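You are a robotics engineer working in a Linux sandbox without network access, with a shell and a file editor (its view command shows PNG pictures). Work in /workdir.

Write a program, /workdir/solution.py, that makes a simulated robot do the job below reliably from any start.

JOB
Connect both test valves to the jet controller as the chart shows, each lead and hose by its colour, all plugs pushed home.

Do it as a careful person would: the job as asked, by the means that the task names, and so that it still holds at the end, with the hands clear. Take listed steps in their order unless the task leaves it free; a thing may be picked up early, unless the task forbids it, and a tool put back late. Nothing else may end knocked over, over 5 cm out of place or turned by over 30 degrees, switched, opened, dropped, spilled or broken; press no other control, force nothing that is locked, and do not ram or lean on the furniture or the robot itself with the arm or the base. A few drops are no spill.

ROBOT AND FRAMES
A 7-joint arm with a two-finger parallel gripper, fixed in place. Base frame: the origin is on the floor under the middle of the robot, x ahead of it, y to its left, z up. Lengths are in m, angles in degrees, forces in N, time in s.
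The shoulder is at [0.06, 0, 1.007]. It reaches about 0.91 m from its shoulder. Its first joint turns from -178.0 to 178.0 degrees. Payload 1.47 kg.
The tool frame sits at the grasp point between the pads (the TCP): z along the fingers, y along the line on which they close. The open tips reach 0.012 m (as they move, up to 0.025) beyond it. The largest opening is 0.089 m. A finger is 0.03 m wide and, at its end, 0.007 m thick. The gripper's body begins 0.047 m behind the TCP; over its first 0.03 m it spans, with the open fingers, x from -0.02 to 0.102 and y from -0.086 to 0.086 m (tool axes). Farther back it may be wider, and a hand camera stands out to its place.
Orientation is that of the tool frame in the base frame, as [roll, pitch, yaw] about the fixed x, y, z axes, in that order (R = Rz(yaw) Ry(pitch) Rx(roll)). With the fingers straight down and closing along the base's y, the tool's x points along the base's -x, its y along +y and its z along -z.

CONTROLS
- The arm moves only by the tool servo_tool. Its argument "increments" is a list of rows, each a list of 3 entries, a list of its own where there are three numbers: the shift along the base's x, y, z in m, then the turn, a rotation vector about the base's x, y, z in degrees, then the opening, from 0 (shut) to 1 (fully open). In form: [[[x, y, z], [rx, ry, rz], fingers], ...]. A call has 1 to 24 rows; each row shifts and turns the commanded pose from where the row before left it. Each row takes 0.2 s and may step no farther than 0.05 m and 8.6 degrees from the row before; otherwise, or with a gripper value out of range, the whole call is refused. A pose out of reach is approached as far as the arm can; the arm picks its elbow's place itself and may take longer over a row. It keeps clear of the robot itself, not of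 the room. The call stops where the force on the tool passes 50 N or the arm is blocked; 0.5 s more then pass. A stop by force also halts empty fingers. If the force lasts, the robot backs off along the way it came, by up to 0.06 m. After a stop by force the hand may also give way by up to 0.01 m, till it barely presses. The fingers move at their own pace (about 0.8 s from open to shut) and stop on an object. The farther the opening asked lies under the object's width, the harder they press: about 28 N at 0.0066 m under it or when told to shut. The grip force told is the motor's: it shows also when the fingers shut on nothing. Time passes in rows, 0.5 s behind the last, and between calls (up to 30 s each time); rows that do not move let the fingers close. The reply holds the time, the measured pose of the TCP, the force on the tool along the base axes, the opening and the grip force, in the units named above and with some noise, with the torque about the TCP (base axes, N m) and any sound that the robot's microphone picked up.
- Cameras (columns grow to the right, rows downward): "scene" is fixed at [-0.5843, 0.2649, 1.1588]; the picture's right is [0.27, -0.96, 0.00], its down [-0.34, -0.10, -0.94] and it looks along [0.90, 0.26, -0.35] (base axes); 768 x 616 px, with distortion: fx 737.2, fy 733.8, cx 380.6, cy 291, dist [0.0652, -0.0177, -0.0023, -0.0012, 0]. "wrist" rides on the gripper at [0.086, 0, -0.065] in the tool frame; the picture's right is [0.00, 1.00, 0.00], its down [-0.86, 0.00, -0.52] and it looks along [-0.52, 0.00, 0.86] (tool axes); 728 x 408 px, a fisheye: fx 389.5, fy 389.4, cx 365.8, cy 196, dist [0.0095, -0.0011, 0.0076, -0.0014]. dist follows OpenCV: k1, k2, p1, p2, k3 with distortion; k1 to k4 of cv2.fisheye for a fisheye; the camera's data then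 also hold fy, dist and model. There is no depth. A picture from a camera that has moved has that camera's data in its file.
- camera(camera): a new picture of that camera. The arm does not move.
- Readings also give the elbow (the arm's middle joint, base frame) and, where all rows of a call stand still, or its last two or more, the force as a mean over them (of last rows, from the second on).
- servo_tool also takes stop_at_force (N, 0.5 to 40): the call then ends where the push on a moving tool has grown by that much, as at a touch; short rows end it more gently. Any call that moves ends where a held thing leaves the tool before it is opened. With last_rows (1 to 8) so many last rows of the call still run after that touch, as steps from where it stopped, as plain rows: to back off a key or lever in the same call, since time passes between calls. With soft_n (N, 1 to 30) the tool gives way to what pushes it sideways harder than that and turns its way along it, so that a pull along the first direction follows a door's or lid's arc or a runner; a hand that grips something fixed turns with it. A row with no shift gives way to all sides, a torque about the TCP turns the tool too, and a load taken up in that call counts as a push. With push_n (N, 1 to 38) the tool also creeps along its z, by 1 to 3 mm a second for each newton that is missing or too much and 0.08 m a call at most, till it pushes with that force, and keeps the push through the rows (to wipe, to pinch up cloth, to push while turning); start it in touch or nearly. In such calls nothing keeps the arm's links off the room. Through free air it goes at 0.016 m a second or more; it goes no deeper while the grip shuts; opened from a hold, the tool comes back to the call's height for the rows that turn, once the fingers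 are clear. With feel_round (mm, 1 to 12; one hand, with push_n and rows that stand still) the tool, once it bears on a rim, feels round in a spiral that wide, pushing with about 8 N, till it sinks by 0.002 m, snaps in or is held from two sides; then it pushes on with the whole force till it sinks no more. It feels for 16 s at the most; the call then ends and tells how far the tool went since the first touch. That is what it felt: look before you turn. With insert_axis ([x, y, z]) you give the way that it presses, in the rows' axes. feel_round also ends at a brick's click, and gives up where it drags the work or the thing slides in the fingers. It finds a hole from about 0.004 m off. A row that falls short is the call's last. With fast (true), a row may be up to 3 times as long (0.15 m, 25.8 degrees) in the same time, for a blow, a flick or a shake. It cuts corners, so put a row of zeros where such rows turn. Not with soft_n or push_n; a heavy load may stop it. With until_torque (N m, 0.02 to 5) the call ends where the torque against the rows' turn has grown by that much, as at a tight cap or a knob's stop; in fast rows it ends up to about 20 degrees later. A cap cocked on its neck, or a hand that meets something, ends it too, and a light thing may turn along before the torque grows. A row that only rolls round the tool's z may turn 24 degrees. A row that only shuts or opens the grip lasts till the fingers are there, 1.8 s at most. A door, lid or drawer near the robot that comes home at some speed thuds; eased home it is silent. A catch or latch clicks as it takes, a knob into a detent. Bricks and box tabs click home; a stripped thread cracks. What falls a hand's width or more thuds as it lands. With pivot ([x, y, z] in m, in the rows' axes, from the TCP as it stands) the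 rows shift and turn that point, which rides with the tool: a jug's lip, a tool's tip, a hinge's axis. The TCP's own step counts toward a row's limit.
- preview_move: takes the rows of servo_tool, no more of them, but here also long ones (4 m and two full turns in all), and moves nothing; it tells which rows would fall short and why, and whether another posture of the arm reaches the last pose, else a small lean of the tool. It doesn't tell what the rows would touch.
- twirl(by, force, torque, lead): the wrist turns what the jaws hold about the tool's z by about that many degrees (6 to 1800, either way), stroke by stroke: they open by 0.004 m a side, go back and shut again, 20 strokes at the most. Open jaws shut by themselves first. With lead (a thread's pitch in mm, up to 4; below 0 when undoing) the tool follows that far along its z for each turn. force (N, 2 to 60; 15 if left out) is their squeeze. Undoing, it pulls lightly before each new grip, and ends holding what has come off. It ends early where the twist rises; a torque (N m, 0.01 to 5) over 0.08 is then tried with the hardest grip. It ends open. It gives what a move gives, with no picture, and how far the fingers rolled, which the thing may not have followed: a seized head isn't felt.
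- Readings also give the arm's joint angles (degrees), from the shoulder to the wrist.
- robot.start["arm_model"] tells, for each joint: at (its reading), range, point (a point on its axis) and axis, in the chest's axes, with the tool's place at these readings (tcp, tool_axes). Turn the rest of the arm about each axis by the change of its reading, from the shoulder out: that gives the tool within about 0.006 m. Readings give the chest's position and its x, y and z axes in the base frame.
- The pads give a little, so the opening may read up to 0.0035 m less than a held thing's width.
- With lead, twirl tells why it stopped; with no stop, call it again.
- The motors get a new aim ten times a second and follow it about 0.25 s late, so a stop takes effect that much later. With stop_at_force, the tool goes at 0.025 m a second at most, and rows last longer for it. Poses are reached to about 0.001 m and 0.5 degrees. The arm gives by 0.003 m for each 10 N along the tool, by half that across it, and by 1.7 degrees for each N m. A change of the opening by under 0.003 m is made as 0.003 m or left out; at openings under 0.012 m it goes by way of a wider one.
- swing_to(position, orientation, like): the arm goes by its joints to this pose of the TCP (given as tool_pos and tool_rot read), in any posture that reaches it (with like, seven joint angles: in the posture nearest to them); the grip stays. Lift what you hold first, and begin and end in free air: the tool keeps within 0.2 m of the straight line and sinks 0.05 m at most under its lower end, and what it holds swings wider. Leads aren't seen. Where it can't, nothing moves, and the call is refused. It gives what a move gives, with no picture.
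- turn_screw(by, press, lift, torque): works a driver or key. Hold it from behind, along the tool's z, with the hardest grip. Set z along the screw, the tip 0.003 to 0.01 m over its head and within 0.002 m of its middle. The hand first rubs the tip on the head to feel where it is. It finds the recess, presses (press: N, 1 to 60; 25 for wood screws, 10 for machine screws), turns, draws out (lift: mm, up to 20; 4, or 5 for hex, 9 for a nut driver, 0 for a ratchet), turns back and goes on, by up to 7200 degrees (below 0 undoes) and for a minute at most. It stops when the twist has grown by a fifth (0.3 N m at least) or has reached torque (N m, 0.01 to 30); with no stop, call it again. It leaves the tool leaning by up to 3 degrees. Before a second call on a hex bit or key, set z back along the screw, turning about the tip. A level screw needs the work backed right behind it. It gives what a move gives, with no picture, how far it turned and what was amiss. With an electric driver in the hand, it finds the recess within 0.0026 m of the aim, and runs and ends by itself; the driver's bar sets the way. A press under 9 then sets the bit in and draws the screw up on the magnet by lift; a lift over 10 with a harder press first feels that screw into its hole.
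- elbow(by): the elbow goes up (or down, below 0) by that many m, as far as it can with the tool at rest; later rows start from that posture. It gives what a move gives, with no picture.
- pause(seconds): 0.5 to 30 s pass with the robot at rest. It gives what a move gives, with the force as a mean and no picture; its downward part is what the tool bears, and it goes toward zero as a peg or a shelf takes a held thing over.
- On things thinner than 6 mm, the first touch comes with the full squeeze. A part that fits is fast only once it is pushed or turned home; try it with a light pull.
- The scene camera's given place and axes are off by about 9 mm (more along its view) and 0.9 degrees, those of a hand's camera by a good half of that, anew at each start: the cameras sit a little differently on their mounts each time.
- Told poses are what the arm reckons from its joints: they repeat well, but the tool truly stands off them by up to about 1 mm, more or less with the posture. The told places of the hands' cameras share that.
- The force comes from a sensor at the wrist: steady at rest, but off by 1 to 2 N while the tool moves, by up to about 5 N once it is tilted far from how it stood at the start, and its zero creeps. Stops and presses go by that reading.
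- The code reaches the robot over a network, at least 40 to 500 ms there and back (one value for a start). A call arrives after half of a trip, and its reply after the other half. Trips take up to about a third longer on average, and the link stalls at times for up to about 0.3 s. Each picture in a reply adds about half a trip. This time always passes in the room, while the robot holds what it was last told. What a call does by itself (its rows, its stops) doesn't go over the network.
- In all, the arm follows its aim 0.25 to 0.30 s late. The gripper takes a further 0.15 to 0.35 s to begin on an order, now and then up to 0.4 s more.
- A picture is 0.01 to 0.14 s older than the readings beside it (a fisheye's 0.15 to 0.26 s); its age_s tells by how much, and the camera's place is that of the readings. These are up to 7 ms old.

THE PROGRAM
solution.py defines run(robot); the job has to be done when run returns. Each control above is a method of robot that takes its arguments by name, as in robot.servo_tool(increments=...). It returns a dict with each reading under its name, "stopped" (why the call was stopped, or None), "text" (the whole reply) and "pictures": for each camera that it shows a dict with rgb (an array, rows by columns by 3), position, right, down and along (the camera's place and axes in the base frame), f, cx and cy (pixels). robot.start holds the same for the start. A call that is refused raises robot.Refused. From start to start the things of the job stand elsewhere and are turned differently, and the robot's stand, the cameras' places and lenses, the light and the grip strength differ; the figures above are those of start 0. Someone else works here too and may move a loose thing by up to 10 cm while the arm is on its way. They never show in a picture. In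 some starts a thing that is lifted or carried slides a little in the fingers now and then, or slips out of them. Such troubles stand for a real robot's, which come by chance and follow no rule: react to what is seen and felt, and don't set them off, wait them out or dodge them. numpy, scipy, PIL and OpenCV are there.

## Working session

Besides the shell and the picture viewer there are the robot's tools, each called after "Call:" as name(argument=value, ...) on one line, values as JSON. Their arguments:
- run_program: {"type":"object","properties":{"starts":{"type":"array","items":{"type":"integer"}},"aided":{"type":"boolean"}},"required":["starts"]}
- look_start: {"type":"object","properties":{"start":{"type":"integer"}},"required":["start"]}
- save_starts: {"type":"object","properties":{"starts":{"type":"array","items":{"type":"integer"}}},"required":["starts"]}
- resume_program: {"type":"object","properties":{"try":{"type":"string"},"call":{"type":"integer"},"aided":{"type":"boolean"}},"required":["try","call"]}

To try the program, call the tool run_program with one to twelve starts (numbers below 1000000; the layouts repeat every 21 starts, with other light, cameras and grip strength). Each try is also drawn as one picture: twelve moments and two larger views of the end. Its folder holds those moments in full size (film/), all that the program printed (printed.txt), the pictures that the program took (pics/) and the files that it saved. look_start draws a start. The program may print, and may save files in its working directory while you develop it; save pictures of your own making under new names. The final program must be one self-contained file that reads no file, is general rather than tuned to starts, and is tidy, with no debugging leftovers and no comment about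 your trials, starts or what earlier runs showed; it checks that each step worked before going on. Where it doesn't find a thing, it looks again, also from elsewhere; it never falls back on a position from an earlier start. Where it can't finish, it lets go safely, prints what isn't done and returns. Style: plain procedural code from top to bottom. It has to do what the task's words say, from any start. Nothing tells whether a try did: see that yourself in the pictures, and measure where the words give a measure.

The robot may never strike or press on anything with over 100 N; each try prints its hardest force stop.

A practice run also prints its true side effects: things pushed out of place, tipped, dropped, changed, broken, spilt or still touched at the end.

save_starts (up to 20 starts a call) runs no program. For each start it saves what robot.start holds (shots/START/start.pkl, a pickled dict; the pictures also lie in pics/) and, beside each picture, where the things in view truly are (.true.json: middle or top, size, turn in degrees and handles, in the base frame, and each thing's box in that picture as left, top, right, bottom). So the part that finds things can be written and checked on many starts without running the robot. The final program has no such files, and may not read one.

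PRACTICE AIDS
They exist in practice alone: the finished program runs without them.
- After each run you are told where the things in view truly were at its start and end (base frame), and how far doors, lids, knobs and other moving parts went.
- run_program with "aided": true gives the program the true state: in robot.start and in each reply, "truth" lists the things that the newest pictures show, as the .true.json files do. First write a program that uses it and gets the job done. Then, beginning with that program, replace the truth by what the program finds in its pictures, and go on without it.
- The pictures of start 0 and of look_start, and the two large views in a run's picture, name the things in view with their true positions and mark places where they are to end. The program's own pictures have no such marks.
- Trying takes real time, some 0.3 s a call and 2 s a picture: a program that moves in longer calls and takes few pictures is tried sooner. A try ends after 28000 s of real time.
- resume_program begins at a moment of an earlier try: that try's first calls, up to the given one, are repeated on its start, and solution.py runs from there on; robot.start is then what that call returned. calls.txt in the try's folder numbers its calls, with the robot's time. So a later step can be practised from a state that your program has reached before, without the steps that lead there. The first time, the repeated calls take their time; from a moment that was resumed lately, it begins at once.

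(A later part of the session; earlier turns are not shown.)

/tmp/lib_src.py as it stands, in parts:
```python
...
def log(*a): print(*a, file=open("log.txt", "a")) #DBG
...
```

View /workdir/v/a.png

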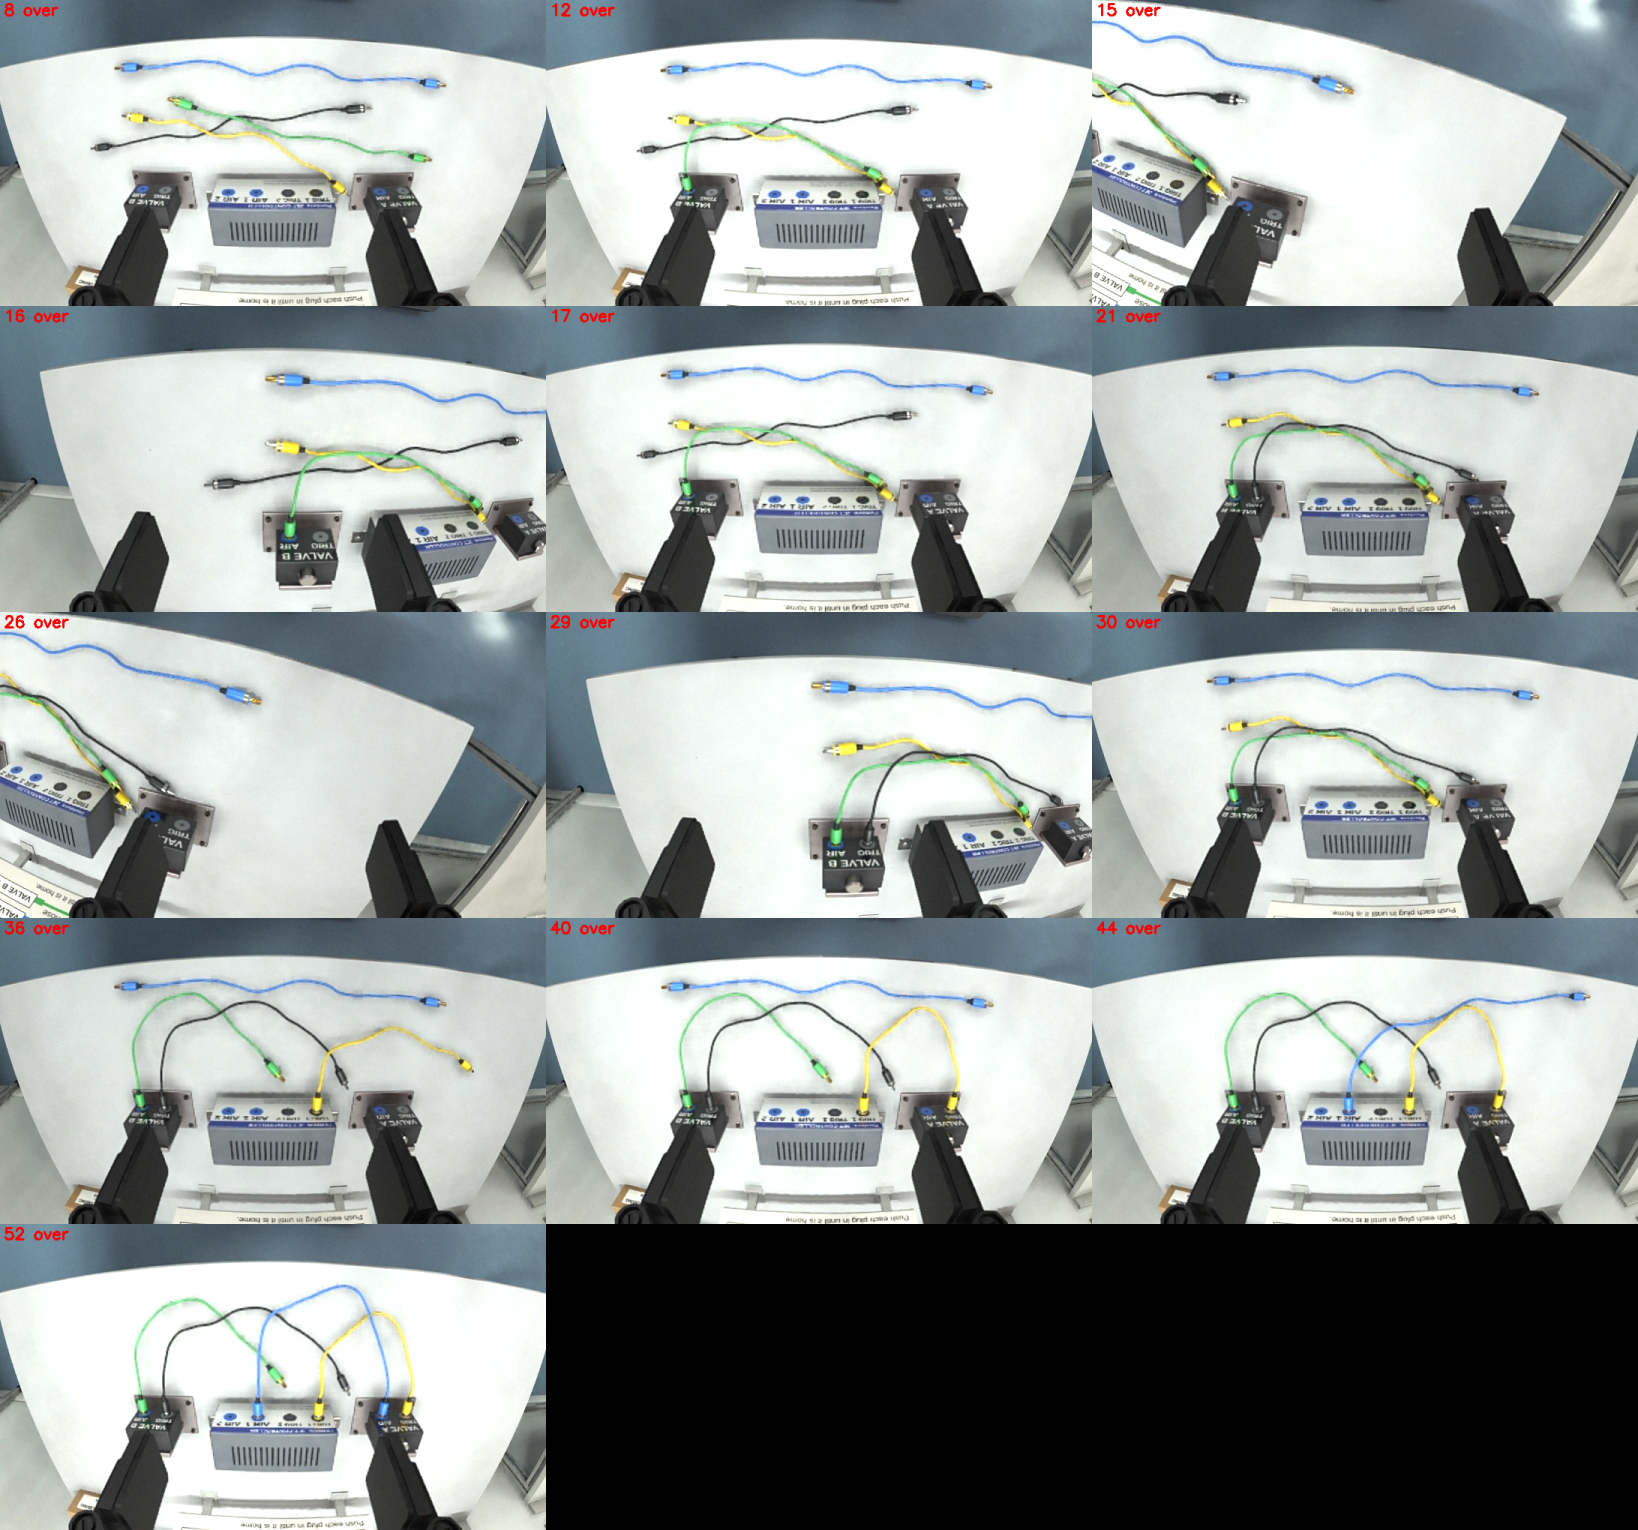

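```bash
cd /workdir && cat > t18.py <<'EOF'
import re,glob,sys,numpy as np,kin
from scipy.spatial.transform import Rotation as Rot
for run in sorted(glob.glob('runs/014_*')):
    last=None
    for l in open(run+'/log.txt'):
        m=re.match(r'\s+([\d.]+) \[(.*?)\] \[(.*?)\] \[(.*?)\] \[(.*?)\] (\S+) (\S+) \[(.*?)\] ?(.*)',l)
        if not m: continue
        q=np.array(eval(m[8])); x,Q,ax,pt=kin.fk(q)
        def d(a,b): 
            P=a+np.outer(np.linspace(0,1,21),b-a); r=np.linalg.norm(P[:,:2]-(-.124,.172),axis=1); return r.min(),P[r.argmin(),2]
        up,fo=d(pt[1],pt[3]),d(pt[3],pt[4]); oor='out of reach' in m[9]
        if min(up[0],fo[0])<.15 or oor or abs(q[2])>25:
            if last is not None and np.abs(q-last).max()<4 and not oor: continue
            last=q
            print(run[9:],m[1],np.round(eval(m[2]),3),np.round(q).astype(int),'az %.0f'%np.degrees(np.arctan2(pt[4][1],pt[4][0]-.06)),'up %.3f fo %.3f z %.2f'%(up[0],*fo), re.sub(r".*as far as the arm can': ",'OOR ',m[9])[:110] if oor else '')
EOF
python3 t18.py | cut -c1-230
```

```text
start0 8.4 [0.258 0.4   1.131] [ 36  -6  26  95   2  90 152] az 64 up 0.234 fo 0.231 z 1.31 
start0 17.1 [0.281 0.52  0.871] [ 36  16  30 126  10  18 144] az 64 up 0.252 fo 0.280 z 1.28 
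start0 20.2 [0.273 0.564 0.905] [ 47  31  28  88 -16  64 119] az 68 up 0.250 fo 0.297 z 1.23 
start0 24.6 [0.052 0.564 0.888] [ 67  25  28 101 -14  58 175] az 90 up 0.222 fo 0.224 z 1.24 
start0 27.1 [0.08  0.551 0.868] [ 40  22  45 119   3  35 120] az 81 up 0.249 fo 0.266 z 1.23 
start0 29.2 [0.08  0.551 0.928] [ 38  15  48 115   8  44 118] az 81 up 0.248 fo 0.249 z 1.25 
start0 32.2 [0.25  0.394 1.101] [ 25  -4  39  97   0  91 154] az 66 up 0.232 fo 0.230 z 1.31 
start0 36.2 [0.114 0.522 0.859] [ 52  37  47  94 -36  79 113] az 87 up 0.243 fo 0.278 z 1.21 
start0 38.1 [0.109 0.464 0.86 ] [ 30   3  56 138 -31  30 118] az 86 up 0.230 fo 0.203 z 1.21 
start0 39.8 [0.119 0.492 0.879] [ 30  19  56 118 -20  52 101] az 81 up 0.251 fo 0.263 z 1.24 
start0 41.4 [0.119 0.492 0.782] [ 38  31  46 121 -34  42 111] az 79 up 0.251 fo 0.295 z 1.19 
start0 45.5 [0.12  0.492 0.828] [ 35  25  51 120 -26  47 106] az 80 up 0.252 fo 0.281 z 1.21 
start0 46.5 [0.121 0.493 0.89 ] [ 30  17  56 118 -18  54 100] az 81 up 0.251 fo 0.259 z 1.24 
start0 47.9 [0.126 0.494 0.944] [ 28  11  56 114  -6  60 113] az 80 up 0.249 fo 0.243 z 1.26 
start0 49.2 [0.134 0.495 0.998] [ 26   3  54 111   3  64 127] az 79 up 0.236 fo 0.222 z 1.28 
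start0 50.7 [0.141 0.496 1.053] [ 24  -4  53 108  10  66 144] az 79 up 0.218 fo 0.201 z 1.30 
start0 51.9 [0.148 0.497 1.107] [ 22 -16  47 111  26  64 138] az 78 up 0.200 fo 0.176 z 1.30 
start0 53.1 [0.154 0.498 1.161] [ 24 -24  40 114  37  59 137] az 79 up 0.199 fo 0.162 z 1.31 
start0 54.3 [0.16  0.499 1.215] [ 26 -30  37 116  46  52 138] az 80 up 0.204 fo 0.152 z 1.31 
start0 60.0 [0.472 0.521 0.882] [ 34  45  29  72 -24  67 154] az 51 up 0.252 fo 0.369 z 1.18 
start0 61.1 [0.475 0.537 0.806] [ 36  54  28  68 -28  62 156] az 51 up 0.252 fo 0.385 z 1.14 
start0 62.0 [0.476 0.543 0.803] [ 36  57  29  63 -26  65 154] az 51 up 0.252 fo 0.388 z 1.13 
start0 63.6 [0.478 0.55  0.802] [ 38  59  28  59 -26  67 154] az 51 up 0.252 fo 0.387 z 1.12 
start0 66.8 [0.479 0.551 0.803] [ 40  61  27  55 -26  70 154] az 52 up 0.252 fo 0.385 z 1.11 
start0 67.6 [0.474 0.549 0.805] [ 37  57  28  63 -26  64 154] az 51 up 0.252 fo 0.386 z 1.13 
start0 71.0 [0.477 0.554 0.807] [ 39  60  27  56 -25  69 153] az 52 up 0.252 fo 0.384 z 1.11 
start0 75.4 [0.476 0.539 0.786] [ 36  57  27  66 -25  62 154] az 51 up 0.252 fo 0.389 z 1.13 
start0 84.8 [0.47  0.544 0.896] [ 38  50  27  58 -21  75 151] az 52 up 0.252 fo 0.369 z 1.16 
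start0 87.6 [0.25  0.393 1.1  ] [ 28  -4  37  98   0  91 154] az 66 up 0.232 fo 0.228 z 1.31 
start0 91.0 [0.167 0.535 0.869] [ 53  41  40  83 -30  85 122] az 80 up 0.243 fo 0.290 z 1.20 
start0 92.9 [0.141 0.481 0.861] [ 39  11  47 129 -38  40 139] az 84 up 0.243 fo 0.228 z 1.23 
start0 95.0 [0.16  0.504 0.88 ] [ 33  21  50 114 -19  54 117] az 76 up 0.252 fo 0.278 z 1.25 
start0 96.6 [0.16  0.504 0.782] [ 39  32  42 117 -31  43 126] az 75 up 0.252 fo 0.308 z 1.20 
start0 101.2 [0.161 0.504 0.829] [ 36  26  46 116 -25  48 121] az 76 up 0.252 fo 0.293 z 1.23 
start0 102.2 [0.161 0.503 0.889] [ 33  19  50 114 -18  55 116] az 76 up 0.252 fo 0.274 z 1.25 
start0 103.4 [0.215 0.509 0.887] [ 34  22  43 109 -18  56 132] az 71 up 0.252 fo 0.289 z 1.26 
start0 104.6 [0.267 0.513 0.884] [ 35  25  38 104 -18  57 149] az 66 up 0.252 fo 0.303 z 1.25 
start0 105.8 [0.323 0.518 0.881] [ 37  30  31  96 -17  60 164] az 61 up 0.252 fo 0.317 z 1.24 
start0 106.9 [0.321 0.536 0.806] [ 40  39  29  95 -23  52 168] az 62 up 0.252 fo 0.335 z 1.21 
start0 109.3 [0.322 0.552 0.807] [ 42  41  28  91 -23  54 168] az 63 up 0.252 fo 0.336 z 1.20 
start0 115.1 [0.321 0.54  0.788] [ 41  40  28  96 -23  48 168] az 62 up 0.252 fo 0.337 z 1.20 
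start0 126.9 [0.317 0.547 0.898] [ 42  32  29  90 -17  62 164] az 63 up 0.252 fo 0.311 z 1.23 
start0 129.3 [0.25  0.394 1.1  ] [ 34  -3  31  97  -1  91 154] az 66 up 0.235 fo 0.232 z 1.31 
start0 133.5 [0.009 0.405 0.86 ] [ 56  12  48 124 -20  66 110] az 101 up 0.217 fo 0.172 z 1.21 
start0 135.4 [0.015 0.348 0.86 ] [ 62 -27  45 161   9  27  96] az 110 up 0.251 fo 0.105 z 1.11 
start0 137.0 [0.02  0.377 0.879] [ 59 -12  36 143  10  48  84] az 98 up 0.227 fo 0.144 z 1.20 
start0 138.6 [0.02  0.378 0.782] [ 57   6  38 148  -7  28  97] az 95 up 0.217 fo 0.177 z 1.15 
start0 140.5 [0.019 0.377 0.765] [ 58  10  36 148 -13  25 102] az 94 up 0.220 fo 0.186 z 1.14 
start0 143.1 [0.02  0.376 0.827] [ 56  -5  40 147   5  36  89] az 97 up 0.216 fo 0.155 z 1.18 
start0 144.2 [0.018 0.377 0.89 ] [ 58 -14  38 142  11  50  83] az 98 up 0.229 fo 0.140 z 1.20 
start0 145.2 [-0.06   0.386  0.89 ] [ 60  -9  47 137   9  50  98] az 109 up 0.218 fo 0.106 z 1.20 
start0 147.2 [-0.118  0.392  0.89 ] [116  -2  -2 132   0  49 114] az 114 up 0.212 fo 0.096 z 1.20 OOR "row 2 (row 2: the arm would meet the robot's body; short by 0.019 m and 1.0 degrees)"}
start0 148.6 [-0.083  0.41   0.95 ] [119  -7 -11 128   2  57 129] az 108 up 0.242 fo 0.126 z 1.24 
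start0 150.0 [-0.049  0.428  1.01 ] [114 -11 -11 123   2  63 146] az 102 up 0.252 fo 0.148 z 1.27 
start0 162.3 [0.433 0.52  0.879] [ 78  43 -34  77  25  68 131] az 56 up 0.231 fo 0.267 z 1.19 
start0 163.4 [0.432 0.538 0.803] [ 76  51 -31  75  27  61 131] az 57 up 0.232 fo 0.281 z 1.16 
start0 166.5 [0.433 0.558 0.802] [ 75  54 -30  69  27  63 133] az 58 up 0.233 fo 0.289 z 1.14 
start0 169.0 [0.432 0.53  0.785] [ 77  52 -32  78  29  58 129] az 57 up 0.230 fo 0.279 z 1.15 
start0 172.8 [0.433 0.54  0.786] [ 76  54 -32  73  29  62 132] az 57 up 0.231 fo 0.285 z 1.14 
start0 177.6 [0.427 0.542 0.894] [ 76  45 -33  70  25  71 133] az 57 up 0.232 fo 0.273 z 1.18 
start0 180.2 [0.25  0.394 1.1  ] [102  -4 -35  98  -4  91 158] az 65 up 0.251 fo 0.247 z 1.31 
start0 185.8 [0.104 0.426 0.86 ] [116  -3 -27 143 -31  34 134] az 89 up 0.235 fo 0.192 z 1.20 
start0 187.4 [0.121 0.45  0.88 ] [112   4 -30 128   3  49 100] az 83 up 0.209 fo 0.197 z 1.25 
start0 189.1 [0.12  0.449 0.782] [112  18 -29 132  16  34  90] az 85 up 0.162 fo 0.162 z 1.27 
start0 193.5 [0.121 0.449 0.827] [114  11 -32 131   9  40  95] az 84 up 0.184 fo 0.180 z 1.27 
start0 194.5 [0.121 0.448 0.891] [114   3 -32 128   2  50 100] az 83 up 0.215 fo 0.200 z 1.26 
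start0 196.3 [0.173 0.485 0.884] [113  14 -38 118  10  52 124] az 78 up 0.181 fo 0.181 z 1.28 
start0 197.9 [0.224 0.519 0.878] [108  25 -40 106  19  56 149] az 75 up 0.167 fo 0.167 z 1.26 
start0 198.9 [0.224 0.537 0.802] [105  35 -36 105  27  49 146] az 76 up 0.164 fo 0.165 z 1.22 
start0 201.9 [0.224 0.556 0.803] [103  38 -35  99  27  51 147] az 76 up 0.167 fo 0.170 z 1.21 
start0 206.3 [0.223 0.537 0.785] [104  36 -34 106  28  46 145] az 76 up 0.166 fo 0.167 z 1.22 
start0 215.5 [0.22  0.548 0.896] [106  27 -38  99  20  59 151] az 75 up 0.169 fo 0.169 z 1.25 
start0 217.9 [0.25  0.395 1.099] [109  -4 -42  97  -5  91 158] az 65 up 0.252 fo 0.249 z 1.31 
start0 221.9 [0.069 0.572 0.891] [111  40 -26  76   5  82  90] az 94 up 0.133 fo 0.134 z 1.20 
start0 223.9 [0.067 0.516 0.861] [125  12 -33 129 -14  29 107] az 94 up 0.166 fo 0.152 z 1.23 
start0 226.2 [0.075 0.501 0.877] [118   4 -29 136   5  23  86] az 89 up 0.203 fo 0.181 z 1.22 
start0 236.1 [-0.046  0.497  0.891] [122   7 -20 124   0  40 103] az 103 up 0.177 fo 0.133 z 1.22 
start0 237.3 [-0.105  0.497  0.89 ] [124  12 -16 117   3  47 107] az 109 up 0.152 fo 0.108 z 1.23 
start0 238.5 [-0.112  0.495  0.889] [116  12  -6 116   0  48 109] az 110 up 0.155 fo 0.111 z 1.23 
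start0 239.9 [-0.035  0.502  0.888] [112  11 -11 118   0  49 124] az 102 up 0.167 fo 0.138 z 1.24 
start0 243.5 [0.178 0.519 0.881] [101  19 -26 109  10  54 160] az 78 up 0.182 fo 0.182 z 1.27 
start0 254.2 [0.178 0.472 0.89 ] [103  10 -28 120   6  52 162] az 77 up 0.200 fo 0.200 z 1.28 
start0 256.4 [0.249 0.394 1.1  ] [ 96  -4 -29  98  -4  91 157] az 65 up 0.250 fo 0.246 z 1.31 
start0 259.0 [0.213 0.474 0.86 ] [ 94  26 -31 104  26  71 156] az 68 up 0.200 fo 0.201 z 1.25 
start0 260.6 [0.17  0.488 0.861] [121  31 -48 104  16  68 175] az 83 up 0.125 fo 0.125 z 1.24 OOR "row 4 (row 4: the arm would meet the robot's body; short by 0.011 m and 5.0 degrees)", 'stops so far': 1}
start0 262.8 [0.182 0.475 0.879] [125  16 -52 120  15  51 172] az 78 up 0.165 fo 0.165 z 1.28 
start0 264.4 [0.184 0.475 0.783] [116  28 -42 122  28  40 163] az 79 up 0.140 fo 0.140 z 1.25 
start0 268.8 [0.182 0.475 0.827] [121  22 -47 122  23  45 166] az 78 up 0.148 fo 0.148 z 1.27 
start0 269.8 [0.183 0.475 0.889] [124  14 -52 119  14  53 173] az 77 up 0.171 fo 0.171 z 1.28 
start0 271.9 [0.255 0.474 0.89 ] [108  18 -46 114  21  55 118] az 68 up 0.186 fo 0.186 z 1.27 
start0 273.7 [0.327 0.475 0.89 ] [ 88  27 -36  98  23  68  69] az 60 up 0.215 fo 0.219 z 1.25 
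start0 275.6 [0.4   0.475 0.89 ] [ 74  41 -29  75  18  82  28] az 56 up 0.236 fo 0.274 z 1.20 
start0 288.3 [0.493 0.477 0.958] [ 58  63 -20  22   2 107 -28] az 55 up 0.250 fo 0.354 z 1.10 OOR 'row 6 (row 6: the arm is stretched; short by 0.011 m and 6.0 degrees)', 'stops so far': 1}
start0 300.8 [-0.087  0.492  1.162] [ 93 -20   8 121  25  42 144] az 103 up 0.252 fo 0.136 z 1.31 
start0 302.6 [-0.137  0.493  1.18 ] [ 92 -20  15 121  24  36 154] az 112 up 0.252 fo 0.101 z 1.30 
start0 333.8 [-0.094  0.47   0.861] [102  14  14 120 -28  51 161] az 115 up 0.159 fo 0.104 z 1.21 
start0 335.4 [-0.076  0.492  0.88 ] [ 91  14  16 115  -5  52 134] az 105 up 0.176 fo 0.145 z 1.23 
start0 345.7 [0.023 0.519 0.882] [126  18 -34 113  12  53 175] az 96 up 0.140 fo 0.133 z 1.25 
start0 346.8 [0.023 0.536 0.806] [116  27 -24 111  15  44 174] az 96 up 0.125 fo 0.125 z 1.25 
start0 349.1 [0.023 0.556 0.806] [114  30 -23 106  16  47 173] az 96 up 0.124 fo 0.124 z 1.24 
start0 353.9 [0.022 0.536 0.787] [115  29 -22 113  17  41 173] az 96 up 0.125 fo 0.125 z 1.24 
start0 359.7 [0.023 0.54  0.785] [114  31 -22 109  16  45 173] az 96 up 0.124 fo 0.124 z 1.23 
start0 363.3 [0.024 0.55  0.898] [122  21 -31 105  13  56 175] az 95 up 0.134 fo 0.131 z 1.25 
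start0 366.1 [0.249 0.395 1.099] [108  -4 -40  97  -4  91 158] az 65 up 0.252 fo 0.249 z 1.31 
start0 370.3 [-0.12   0.545  0.86 ] [110  42   0  73  -3  83 120] az 110 up 0.115 fo 0.115 z 1.19 
start0 372.6 [-0.131  0.49   0.861] [104  17  14 115 -30  49 151] az 117 up 0.145 fo 0.098 z 1.21 
start0 374.4 [-0.117  0.516  0.88 ] [ 92  20  19 107  -8  54 126] az 108 up 0.163 fo 0.140 z 1.23 
start0 380.4 [-0.116  0.516  0.827] [ 93  25  18 109 -10  47 127] az 108 up 0.160 fo 0.146 z 1.22 
start0 381.3 [-0.116  0.516  0.89 ] [ 92  20  19 106  -8  56 125] az 108 up 0.165 fo 0.140 z 1.23 
start0 382.3 [-0.184  0.511  0.89 ] [ 97  24  22 100 -10  58 128] az 115 up 0.146 fo 0.120 z 1.23 
start0 383.3 [-0.25   0.504  0.89 ] [103  29  23  93 -13  61 130] az 120 up 0.123 fo 0.101 z 1.22 
start0 384.6 [-0.226  0.502  0.956] [ 99  21  23  94  -6  64 138] az 118 up 0.142 fo 0.103 z 1.24 
start0 385.8 [-0.203  0.5    1.02 ] [ 97  14  22  94  -2  68 147] az 116 up 0.161 fo 0.104 z 1.27 
start0 387.0 [-0.178  0.499  1.088] [ 95   8  20  91   1  72 157] az 114 up 0.180 fo 0.106 z 1.30 
start0 388.1 [-0.16   0.498  1.137] [ 92   0  19  95   8  68 156] az 111 up 0.207 fo 0.109 z 1.32 
start0 389.3 [-0.143  0.497  1.186] [ 90  -8  18  99  13  63 157] az 109 up 0.233 fo 0.112 z 1.35 
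start0 390.3 [-0.124  0.496  1.236] [ 88 -14  16 101  18  58 157] az 108 up 0.252 fo 0.117 z 1.36 
start0 391.3 [-0.107  0.494  1.286] [ 90 -18  13 103  18  52 160] az 107 up 0.252 fo 0.120 z 1.38 
start0 423.6 [-0.137  0.483  0.86 ] [100  32  17  91 -13  77 123] az 113 up 0.135 fo 0.127 z 1.21 
start0 426.2 [-0.14   0.425  0.86 ] [ 67  11  56 130 -39  46 153] az 120 up 0.193 fo 0.094 z 1.18 
start0 427.7 [-0.133  0.453  0.88 ] [ 58  19  59 119 -21  53 130] az 111 up 0.215 fo 0.151 z 1.20 
start0 429.5 [-0.13   0.453  0.782] [ 68  30  47 122 -34  42 138] az 109 up 0.212 fo 0.177 z 1.15 
start0 434.1 [-0.132  0.453  0.828] [ 64  24  52 121 -27  46 134] az 110 up 0.213 fo 0.164 z 1.18 
start0 435.3 [-0.129  0.453  0.889] [ 58  17  57 119 -17  54 127] az 110 up 0.212 fo 0.148 z 1.21 
start0 436.7 [-0.065  0.475  0.886] [ 57  15  50 119 -14  53 146] az 103 up 0.217 fo 0.171 z 1.22 
start0 438.1 [0.002 0.496 0.882] [ 56  15  42 118 -13  52 167] az 95 up 0.225 fo 0.199 z 1.23 
start3 31.9 [0.08  0.559 0.928] [ 59  13  25 113  16  45 114] az 82 up 0.231 fo 0.226 z 1.26 
start3 39.2 [-0.01   0.567  0.877] [ 80  43  30  73 -24  88 122] az 98 up 0.195 fo 0.209 z 1.19 
start3 41.5 [-0.022  0.513  0.863] [ 75  15  31 120 -37  45 143] az 103 up 0.195 fo 0.162 z 1.21 
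start3 43.6 [-0.017  0.504  0.88 ] [ 65   7  35 130 -18  31 124] az 99 up 0.209 fo 0.167 z 1.21 
start3 50.5 [-0.014  0.517  0.83 ] [ 69  16  29 128 -29  26 133] az 97 up 0.210 fo 0.188 z 1.20 
start3 51.8 [-0.019  0.501  0.892] [ 65   5  35 129 -16  33 124] az 99 up 0.209 fo 0.161 z 1.21 
start3 53.3 [0.012 0.501 0.946] [ 63   1  34 122  -5  47 131] az 97 up 0.214 fo 0.165 z 1.25 
start3 54.9 [0.042 0.501 1.   ] [ 60  -2  32 116   2  58 141] az 92 up 0.219 fo 0.175 z 1.27 
start3 56.4 [0.071 0.5   1.053] [ 57  -4  29 109   7  65 154] az 87 up 0.223 fo 0.186 z 1.30 
start3 57.5 [0.093 0.5   1.094] [ 55 -11  26 112  14  61 151] az 84 up 0.231 fo 0.185 z 1.30 
start3 105.3 [-0.05   0.395  1.011] [ 68 -10  35 117   5  77 175] az 107 up 0.227 fo 0.115 z 1.28 
start3 117.1 [0.115 0.479 0.862] [ 65  21  27 109 -24  68  98] az 88 up 0.224 fo 0.222 z 1.24 
start3 119.5 [0.119 0.424 0.862] [ 58  -7  26 149 -16  22  94] az 85 up 0.227 fo 0.191 z 1.20 
start3 130.9 [0.071 0.454 0.892] [ 61   3  28 127  -2  50  88] az 88 up 0.220 fo 0.193 z 1.24 
start3 132.1 [0.016 0.453 0.891] [ 64   3  31 127  -2  50  97] az 95 up 0.214 fo 0.173 z 1.23 
start3 133.7 [0.029 0.462 0.952] [ 62  -2  30 121   4  59 111] az 93 up 0.219 fo 0.173 z 1.26 
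start3 135.2 [0.04  0.468 1.011] [ 60  -6  29 117   9  64 128] az 91 up 0.224 fo 0.174 z 1.28 
start3 136.8 [0.052 0.476 1.072] [ 57  -9  29 111  10  68 148] az 90 up 0.227 fo 0.172 z 1.30 
start3 137.9 [0.062 0.482 1.116] [ 56 -14  26 111  17  66 147] az 88 up 0.236 fo 0.173 z 1.31 
start3 183.9 [-0.05   0.395  1.012] [ 56 -12  45 117   8  77 173] az 107 up 0.221 fo 0.107 z 1.28 
start3 188.0 [0.124 0.362 0.862] [ 53  -1  35 136 -15  59  92] az 87 up 0.221 fo 0.189 z 1.23 
start3 202.1 [0.147 0.614 0.869] [ 68  53  29  57 -22  89 135] az 81 up 0.226 fo 0.272 z 1.15 
start3 204.4 [0.107 0.58  0.863] [ 69  30  26  99 -37  59 158] az 90 up 0.219 fo 0.227 z 1.23 
start3 210.3 [0.374 0.471 0.863] [ -3  37  63 113 -34  43 -48] az 48 up 0.252 fo 0.404 z 1.23 
start3 213.3 [0.474 0.429 0.862] [  -9   59   72   90  -40   68 -122] az 35 up 0.252 fo 0.478 z 1.14 
start3 215.5 [0.461 0.474 0.864] [  21   61   58   61  -44   92 -117] az 47 up 0.252 fo 0.421 z 1.13 
start3 217.9 [0.461 0.458 0.881] [   5   51   64   86  -46   73 -113] az 45 up 0.252 fo 0.432 z 1.18 
start3 219.6 [0.461 0.458 0.784] [   7   58   58   89  -53   64 -110] az 45 up 0.252 fo 0.451 z 1.14 
< truncated lines 155-311 >
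...1 fo 0.228 z 1.31 
start7 20.9 [0.166 0.614 0.92 ] [ 59  35  29  80 -18  69 130] az 79 up 0.238 fo 0.269 z 1.22 
start7 25.7 [-0.056  0.617  0.903] [102  34  -2  81   1  65 176] az 101 up 0.146 fo 0.146 z 1.22 
start7 117.6 [-0.137  0.447  1.002] [112   7   2 102  -1  77 176] az 114 up 0.176 fo 0.099 z 1.28 OOR "row 8 (row 8: the arm would meet the robot's body; short by 0.016 m and 4.0 degrees)"}
start7 121.8 [0.4   0.444 1.008] [ 75  23 -27  82   7  82 138] az 55 up 0.238 fo 0.250 z 1.26 
start7 163.4 [0.524 0.508 0.956] [ 60  64 -26  23   4  96 -44] az 55 up 0.249 fo 0.352 z 1.09 OOR 'row 7 (row 7: the arm is stretched; short by 0.01 m and 7.0 degrees)'}
start7 164.3 [0.523 0.507 0.956] [ 60  62 -24  27   2  95 -43] az 55 up 0.249 fo 0.347 z 1.10 OOR 'row 1 (row 1: the arm is stretched; short by 0.009 m and 6.0 degrees)'}
start7 165.2 [0.52  0.506 0.957] [ 61  62 -24  28   2  95 -41] az 55 up 0.248 fo 0.345 z 1.10 OOR 'row 1 (row 1: the arm is stretched; short by 0.008 m and 5.0 degrees)'}
start7 166.1 [0.513 0.506 0.959] [ 60  62 -22  25   1  97 -37] az 55 up 0.249 fo 0.348 z 1.10 OOR 'row 1 (row 1: the arm is stretched; short by 0.006 m and 4.0 degrees)'}
start7 166.9 [0.512 0.505 0.959] [ 60  63 -22  24   2  98 -36] az 55 up 0.249 fo 0.350 z 1.10 OOR 'row 1 (row 1: the arm is stretched; short by 0.002 m and 6.0 degrees)'}
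start7 167.8 [0.51  0.504 0.959] [ 60  63 -22  24   2  99 -35] az 55 up 0.249 fo 0.349 z 1.10 OOR 'row 1 (row 1: the arm is stretched; short by 0.005 m and 6.0 degrees)'}
start7 168.7 [0.508 0.503 0.959] [ 60  63 -22  24   2  99 -33] az 55 up 0.249 fo 0.350 z 1.10 OOR 'row 1 (row 1: the arm is stretched; short by 0.007 m and 6.0 degrees)'}
start7 169.5 [0.506 0.502 0.96 ] [ 60  63 -22  24   2 100 -32] az 55 up 0.249 fo 0.350 z 1.10 OOR 'row 1 (row 1: the arm is stretched; short by 0.009 m and 6.0 degrees)'}
start7 170.4 [0.499 0.502 0.963] [ 60  62 -22  24   3 101 -28] az 56 up 0.249 fo 0.349 z 1.10 OOR 'row 1 (row 1: the arm is stretched; short by 0.007 m and 4.0 degrees)'}
start7 171.3 [0.491 0.501 0.966] [ 60  60 -22  27   3 101 -24] az 56 up 0.248 fo 0.344 z 1.11 OOR 'row 1 (row 1: the arm is stretched; short by 0.008 m and 4.0 degrees)'}
start7 172.1 [0.481 0.5   0.97 ] [ 60  61 -21  24   4 104 -20] az 56 up 0.249 fo 0.346 z 1.11 OOR 'row 1 (row 1: the arm is stretched; short by 0.009 m and 4.0 degrees)'}
start7 173.0 [0.469 0.499 0.975] [ 60  61 -20  23   4 107 -16] az 56 up 0.249 fo 0.346 z 1.11 OOR 'row 1 (row 1: the arm is stretched; short by 0.011 m and 4.0 degrees)'}
start7 173.9 [0.462 0.499 0.978] [ 60  59 -18  26   4 106 -14] az 56 up 0.248 fo 0.342 z 1.12 OOR 'row 1 (row 1: the arm is stretched; short by 0.016 m and 5.0 degrees)'}
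start7 174.9 [0.436 0.499 0.992] [ 59  60 -17  20   7 112  -5] az 57 up 0.249 fo 0.345 z 1.11 OOR 'row 2 (row 2: the arm is stretched; short by 0.027 m and 8.0 degrees)'}
start7 216.2 [-0.045  0.538  0.859] [ 92  21  16 111 -32  50 149] az 106 up 0.165 fo 0.146 z 1.22 
start7 256.3 [-0.06   0.608  0.891] [ 99  49  10  57 -16  90 110] az 104 up 0.147 fo 0.155 z 1.16 
start7 258.4 [-0.06   0.557  0.86 ] [ 99  20   8 113 -29  40 128] az 106 up 0.156 fo 0.139 z 1.22 
start7 269.4 [-0.123  0.548  0.888] [ 94  20  17 109 -13  44 118] az 109 up 0.161 fo 0.136 z 1.23 
start7 270.4 [-0.194  0.547  0.89 ] [100  27  19  96 -13  54 123] az 115 up 0.137 fo 0.119 z 1.22 
start7 271.5 [-0.265  0.548  0.888] [104  40  24  77 -17  67 129] az 119 up 0.117 fo 0.113 z 1.20 
start7 272.9 [-0.26   0.546  0.962] [102  32  24  78 -10  69 142] az 118 up 0.123 fo 0.110 z 1.23 
start7 274.3 [-0.253  0.543  1.034] [101  24  23  78  -5  70 154] az 117 up 0.134 fo 0.106 z 1.26 
start7 275.8 [-0.25   0.542  1.082] [ 96  14  24  88   3  59 156] az 116 up 0.160 fo 0.103 z 1.28 
start7 278.2 [-0.248  0.54   1.132] [ 81   6  38  97   8  46 159] az 116 up 0.190 fo 0.097 z 1.30 
start7 280.2 [-0.243  0.539  1.178] [ 15   9 107 105  -2  33 171] az 116 up 0.231 fo 0.109 z 1.30 
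start7 286.0 [0.025 0.565 0.93 ] [-41 -22 129 106  22  54 162] az 96 up 0.115 fo 0.109 z 1.26 OOR "row 16 (row 16: the arm would meet the robot's body; short by 0.023 m and 3.0 degrees)"}
start7 287.5 [0.079 0.568 0.882] [-60 -29 142 100  20  59 165] az 90 up 0.124 fo 0.124 z 1.24 
start7 288.7 [0.078 0.588 0.806] [-67 -38 150  98  23  51 164] az 90 up 0.128 fo 0.128 z 1.21 
start7 292.4 [0.078 0.606 0.807] [-69 -40 152  92  22  53 165] az 90 up 0.135 fo 0.136 z 1.20 
start7 297.2 [0.078 0.587 0.786] [-67 -39 151  99  24  48 163] az 90 up 0.129 fo 0.129 z 1.21 
start7 308.9 [0.077 0.596 0.896] [-62 -33 142  92  22  62 164] az 90 up 0.121 fo 0.121 z 1.23 
start7 311.4 [0.151 0.445 1.1  ] [-51  -1 129  93   0  92 168] az 79 up 0.223 fo 0.210 z 1.31 
start7 315.0 [-0.114  0.498  0.913] [-66 -26 173  90   5  80 139] az 109 up 0.119 fo 0.111 z 1.24 OOR "row 10 (row 10: the arm would meet the robot's body; short by 0.023 m and 4.0 degrees)"}
start7 316.4 [-0.142  0.487  0.897] [-60 -23 172  96  -1  72 143] az 114 up 0.110 fo 0.088 z 1.23 OOR "row 2 (row 2: the arm would meet the robot's body; short by 0.005 m and 1.0 degrees)"}
start7 318.4 [-0.143  0.486  0.897] [-59 -23 172  97  -1  71 143] az 114 up 0.111 fo 0.088 z 1.24 OOR "row 1 (row 1: the arm would meet the robot's body; short by 0.008 m and 2.0 degrees)"}
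start7 319.5 [-0.152  0.486  0.874] [-61 -23 175 100  -1  65 142] az 115 up 0.111 fo 0.089 z 1.23 OOR "row 2 (row 2: the arm would meet the robot's body; short by 0.011 m and 1.0 degrees)"}
start7 320.4 [-0.155  0.486  0.868] [-61 -24 175 101  -1  63 142] az 115 up 0.110 fo 0.087 z 1.23 OOR "row 1 (row 1: the arm would meet the robot's body; short by 0.01 m and 1.0 degrees)"}
start7 321.2 [-0.156  0.486  0.866] [-61 -24 175 102  -1  63 141] az 115 up 0.110 fo 0.087 z 1.23 OOR "row 1 (row 1: the arm would meet the robot's body; short by 0.016 m and 2.0 degrees)"}
start7 322.5 [-0.158  0.486  0.86 ] [-60 -24 175 102  -1  61 141] az 115 up 0.109 fo 0.087 z 1.23 OOR "row 3 (row 3: the arm would meet the robot's body; short by 0.004 m and 0.0 degrees)"}
start7 323.8 [-0.159  0.486  0.855] [-60 -24 175 102   0  61 141] az 116 up 0.107 fo 0.086 z 1.22 OOR "row 3 (row 3: the arm would meet the robot's body; short by 0.004 m and 0.0 degrees)"}
start7 324.6 [-0.159  0.486  0.856] [-60 -24 175 102   0  61 141] az 116 up 0.107 fo 0.086 z 1.22 OOR "row 1 (row 1: the arm would meet the robot's body; short by 0.017 m and 5.0 degrees)"}
start7 325.5 [-0.159  0.486  0.856] [-60 -24 175 102   0  61 141] az 116 up 0.107 fo 0.086 z 1.22 OOR "row 1 (row 1: the arm would meet the robot's body; short by 0.017 m and 5.0 degrees)"}
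start7 327.0 [-0.16   0.486  0.856] [-60 -24 175 103   0  60 141] az 116 up 0.107 fo 0.085 z 1.22 OOR "row 1 (row 1: the arm would meet the robot's body; short by 0.02 m and 5.0 degrees)"}
start7 328.2 [-0.16   0.486  0.856] [-60 -24 174 103   0  60 141] az 116 up 0.107 fo 0.085 z 1.22 OOR "row 1 (row 1: the arm would meet the robot's body; short by 0.006 m and 7.0 degrees)"}
start7 332.2 [0.4   0.443 1.009] [-88 -29 129  82  18  84 131] az 56 up 0.215 fo 0.219 z 1.25 
start7 335.0 [0.151 0.445 1.099] [-49  -1 127  93   0  92 168] az 79 up 0.223 fo 0.210 z 1.31 
start7 339.4 [-0.115  0.465  0.871] [-62 -24 173  99  -2  74 116] az 113 up 0.112 fo 0.095 z 1.23 OOR "row 14 (row 14: the arm would meet the robot's body; short by 0.017 m and 4.0 degrees)"}
start7 340.6 [-0.115  0.458  0.87 ] [-60 -21 173 105  -3  69 118] az 114 up 0.119 fo 0.093 z 1.23 OOR "row 1 (row 1: the arm would meet the robot's body; short by 0.005 m and 2.0 degrees)"}
start7 342.4 [-0.116  0.458  0.87 ] [-60 -21 173 105  -3  69 118] az 114 up 0.119 fo 0.092 z 1.23 OOR "row 1 (row 1: the arm would meet the robot's body; short by 0.003 m and 2.0 degrees)"}
start7 343.2 [-0.116  0.457  0.866] [-60 -20 173 106  -3  67 117] az 114 up 0.120 fo 0.092 z 1.23 OOR "row 1 (row 1: the arm would meet the robot's body; short by 0.015 m and 3.0 degrees)"}
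start7 344.1 [-0.116  0.457  0.866] [-60 -20 173 106  -3  67 117] az 114 up 0.120 fo 0.092 z 1.23 OOR "row 1 (row 1: the arm would meet the robot's body; short by 0.017 m and 3.0 degrees)"}
start7 345.0 [-0.116  0.457  0.866] [-60 -20 173 106  -3  67 117] az 114 up 0.120 fo 0.092 z 1.23 OOR "row 1 (row 1: the arm would meet the robot's body; short by 0.017 m and 3.0 degrees)"}
start7 346.1 [-0.116  0.457  0.865] [-60 -21 173 106  -3  67 117] az 114 up 0.120 fo 0.092 z 1.23 OOR "row 2 (row 2: the arm would meet the robot's body; short by 0.004 m and 1.0 degrees)"}
start7 346.9 [-0.116  0.457  0.865] [-60 -21 173 106  -3  67 117] az 114 up 0.120 fo 0.092 z 1.23 OOR "row 1 (row 1: the arm would meet the robot's body; short by 0.004 m and 1.0 degrees)"}
start7 347.8 [-0.116  0.457  0.865] [-60 -21 173 106  -3  67 117] az 114 up 0.120 fo 0.092 z 1.23 OOR "row 1 (row 1: the arm would meet the robot's body; short by 0.012 m and 7.0 degrees)"}
start7 353.4 [0.284 0.431 0.86 ] [ -78   -8  138  132   24   34 -112] az 62 up 0.220 fo 0.220 z 1.29 
start7 355.5 [0.368 0.425 0.859] [-100  -22  144  113   38   56 -164] az 49 up 0.234 fo 0.241 z 1.26 
start7 357.7 [0.364 0.482 0.86 ] [ -99  -47  143   73   24   87 -140] az 59 up 0.225 fo 0.261 z 1.18 
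start7 359.6 [0.358 0.454 0.879] [ -86  -25  138  107   20   56 -143] az 59 up 0.207 fo 0.208 z 1.26 
start7 361.3 [0.359 0.454 0.782] [ -90  -35  143  109   29   45 -149] az 60 up 0.207 fo 0.217 z 1.22 
start7 365.7 [0.358 0.454 0.827] [ -86  -30  139  109   26   50 -146] az 59 up 0.204 fo 0.207 z 1.24 
start7 366.8 [0.359 0.454 0.89 ] [ -83  -25  134  106   21   58 -143] az 59 up 0.203 fo 0.203 z 1.26 
start7 367.9 [0.432 0.456 0.89 ] [ -93  -30  137   99   25   55 -149] az 53 up 0.220 fo 0.229 z 1.24 
start7 369.1 [0.504 0.453 0.889] [-100  -36  137   92   29   52 -154] az 49 up 0.232 fo 0.257 z 1.22 
start7 370.1 [0.577 0.456 0.89 ] [-110  -44  139   81   35   52 -158] az 44 up 0.244 fo 0.298 z 1.19 
start7 371.3 [0.65  0.454 0.889] [-120  -52  143   67   36   51 -158] az 40 up 0.251 fo 0.343 z 1.15 
start7 373.1 [0.579 0.461 0.923] [-102  -50  127   74   31   60 -114] az 48 up 0.234 fo 0.282 z 1.17 
start7 374.9 [0.506 0.47  0.954] [-95 -53 118  66  30  80 -74] az 55 up 0.223 fo 0.260 z 1.16 
start7 376.5 [0.436 0.476 0.988] [-94 -54 114  57  35  99 -38] az 58 up 0.222 fo 0.259 z 1.16 
start7 378.2 [0.363 0.483 1.021] [-88 -50 109  59  42 109   0] az 61 up 0.211 fo 0.234 z 1.18 
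start7 380.0 [0.291 0.49  1.054] [-71 -42 100  74  47 105  36] az 64 up 0.169 fo 0.170 z 1.22 
start7 382.1 [0.218 0.497 1.087] [-47 -32  91  87  41  94  80] az 71 up 0.118 fo 0.118 z 1.26 
start7 383.1 [0.165 0.503 1.111] [-36 -26  87  90  41  92  89] az 75 up 0.125 fo 0.125 z 1.27 
start7 384.2 [0.112 0.508 1.137] [-24 -26  80  91  44  92  96] az 80 up 0.123 fo 0.121 z 1.28 
start7 385.5 [0.056 0.514 1.16 ] [ -9 -22  73  93  44  87 106] az 85 up 0.145 fo 0.130 z 1.30 
start7 386.7 [0.003 0.519 1.186] [  3 -20  68  93  44  83 115] az 90 up 0.161 fo 0.127 z 1.32 
start7 388.1 [-0.051  0.525  1.21 ] [ 14 -19  65  93  43  77 124] az 97 up 0.176 fo 0.118 z 1.33 
start7 389.4 [-0.104  0.53   1.235] [ 28 -15  61  92  38  68 135] az 103 up 0.195 fo 0.111 z 1.35 
start7 390.5 [-0.157  0.535  1.26 ] [ 40 -10  60  90  30  60 147] az 109 up 0.204 fo 0.100 z 1.36 
start7 392.1 [-0.213  0.54   1.285] [ 60  -3  52  87  14  51 163] az 115 up 0.208 fo 0.091 z 1.36 
start7 426.7 [-0.13   0.556  0.86 ] [ 98  47  22  67 -20  88 122] az 110 up 0.143 fo 0.149 z 1.17 
start7 428.8 [-0.132  0.5    0.86 ] [ 96  18  21 117 -34  45 144] az 115 up 0.155 fo 0.110 z 1.21 
start7 430.7 [-0.122  0.528  0.88 ] [ 86  24  26 103 -13  56 120] az 108 up 0.171 fo 0.152 z 1.22 
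start7 442.4 [-0.042  0.566  0.879] [116  26 -19  99  10  57 175] az 101 up 0.123 fo 0.121 z 1.24 OOR "row 6 (row 6: the arm would meet the robot's body; short by 0.008 m and 7.0 degrees)"}
start7 443.3 [-0.041  0.565  0.878] [116  26 -19  99  10  57 176] az 101 up 0.123 fo 0.121 z 1.24 OOR "row 1 (row 1: the arm would meet the robot's body; short by 0.019 m and 4.0 degrees)"}
start7 444.2 [-0.04   0.566  0.877] [116  26 -19  99  10  57 176] az 101 up 0.123 fo 0.121 z 1.24 OOR "row 1 (row 1: the arm would meet the robot's body; short by 0.038 m and 4.0 degrees)"}
start7 445.3 [-0.04   0.566  0.876] [116  26 -19  99  10  57 176] az 101 up 0.123 fo 0.121 z 1.24 OOR "row 1 (row 1: the arm would meet the robot's body; short by 0.019 m and 2.0 degrees)"}
start7 446.1 [-0.04   0.566  0.876] [116  26 -19  99  10  57 176] az 101 up 0.123 fo 0.121 z 1.24 OOR "row 1 (row 1: the arm would meet the robot's body; short by 0.02 m and 2.0 degrees)"}
start7 447.0 [-0.04   0.566  0.876] [116  26 -19  99  10  57 176] az 101 up 0.123 fo 0.121 z 1.24 OOR "row 1 (row 1: the arm would meet the robot's body; short by 0.02 m and 2.0 degrees)"}
start7 447.9 [-0.041  0.567  0.875] [116  27 -19  98  10  57 176] az 101 up 0.122 fo 0.121 z 1.24 OOR "row 1 (row 1: the arm would meet the robot's body; short by 0.003 m and 0.0 degrees)"}
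start7 460.5 [-0.041  0.646  0.875] [110  43 -17  72  12  67 174] az 100 up 0.129 fo 0.130 z 1.19 
start7 463.2 [-0.04   0.642  0.874] [111  40 -17  77  13  63 176] az 100 up 0.126 fo 0.127 z 1.20 OOR "row 2 (row 2: the arm would meet the robot's body; short by 0.018 m and 1.0 degrees)"}
start7 464.0 [-0.04   0.642  0.873] [111  40 -17  78  13  62 176] az 100 up 0.126 fo 0.126 z 1.20 OOR "row 1 (row 1: the arm would meet the robot's body; short by 0.012 m and 1.0 degrees)"}
start7 464.9 [-0.04   0.642  0.873] [111  40 -17  78  13  62 176] az 100 up 0.126 fo 0.126 z 1.20 OOR "row 1 (row 1: the arm would meet the robot's body; short by 0.016 m and 1.0 degrees)"}
start7 469.5 [-0.037  0.64   0.874] [111  40 -17  78  12  62 176] az 100 up 0.126 fo 0.126 z 1.20 OOR "row 1 (row 1: the arm would meet the robot's body; short by 0.037 m and 3.0 degrees)"}
start7 470.4 [-0.037  0.64   0.874] [111  40 -17  78  12  62 176] az 100 up 0.126 fo 0.126 z 1.20 OOR "row 1 (row 1: the arm would meet the robot's body; short by 0.018 m and 1.0 degrees)"}
start7 471.3 [-0.037  0.64   0.874] [111  40 -17  78  12  62 176] az 100 up 0.126 fo 0.126 z 1.20 OOR "row 1 (row 1: the arm would meet the robot's body; short by 0.018 m and 1.0 degrees)"}
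start7 475.1 [-0.037  0.64   0.874] [111  40 -17  79  12  62 176] az 100 up 0.126 fo 0.126 z 1.20 OOR "row 1 (row 1: the arm would meet the robot's body; short by 0.016 m and 6.0 degrees)"}
start7 475.9 [-0.037  0.64   0.874] [111  40 -17  79  12  62 176] az 100 up 0.126 fo 0.126 z 1.20 OOR "row 1 (row 1: the arm would meet the robot's body; short by 0.016 m and 6.0 degrees)"}
start7 477.6 [-0.05   0.597  0.899] [114  31 -17  87  10  63 174] az 101 up 0.121 fo 0.121 z 1.23 
start7 479.9 [-0.054  0.618  0.902] [108  45 -10  62   2  82 154] az 102 up 0.131 fo 0.134 z 1.18 
start7 482.5 [-0.036  0.571  0.89 ] [109  17 -10 114  10  35 161] az 99 up 0.156 fo 0.144 z 1.24 
```

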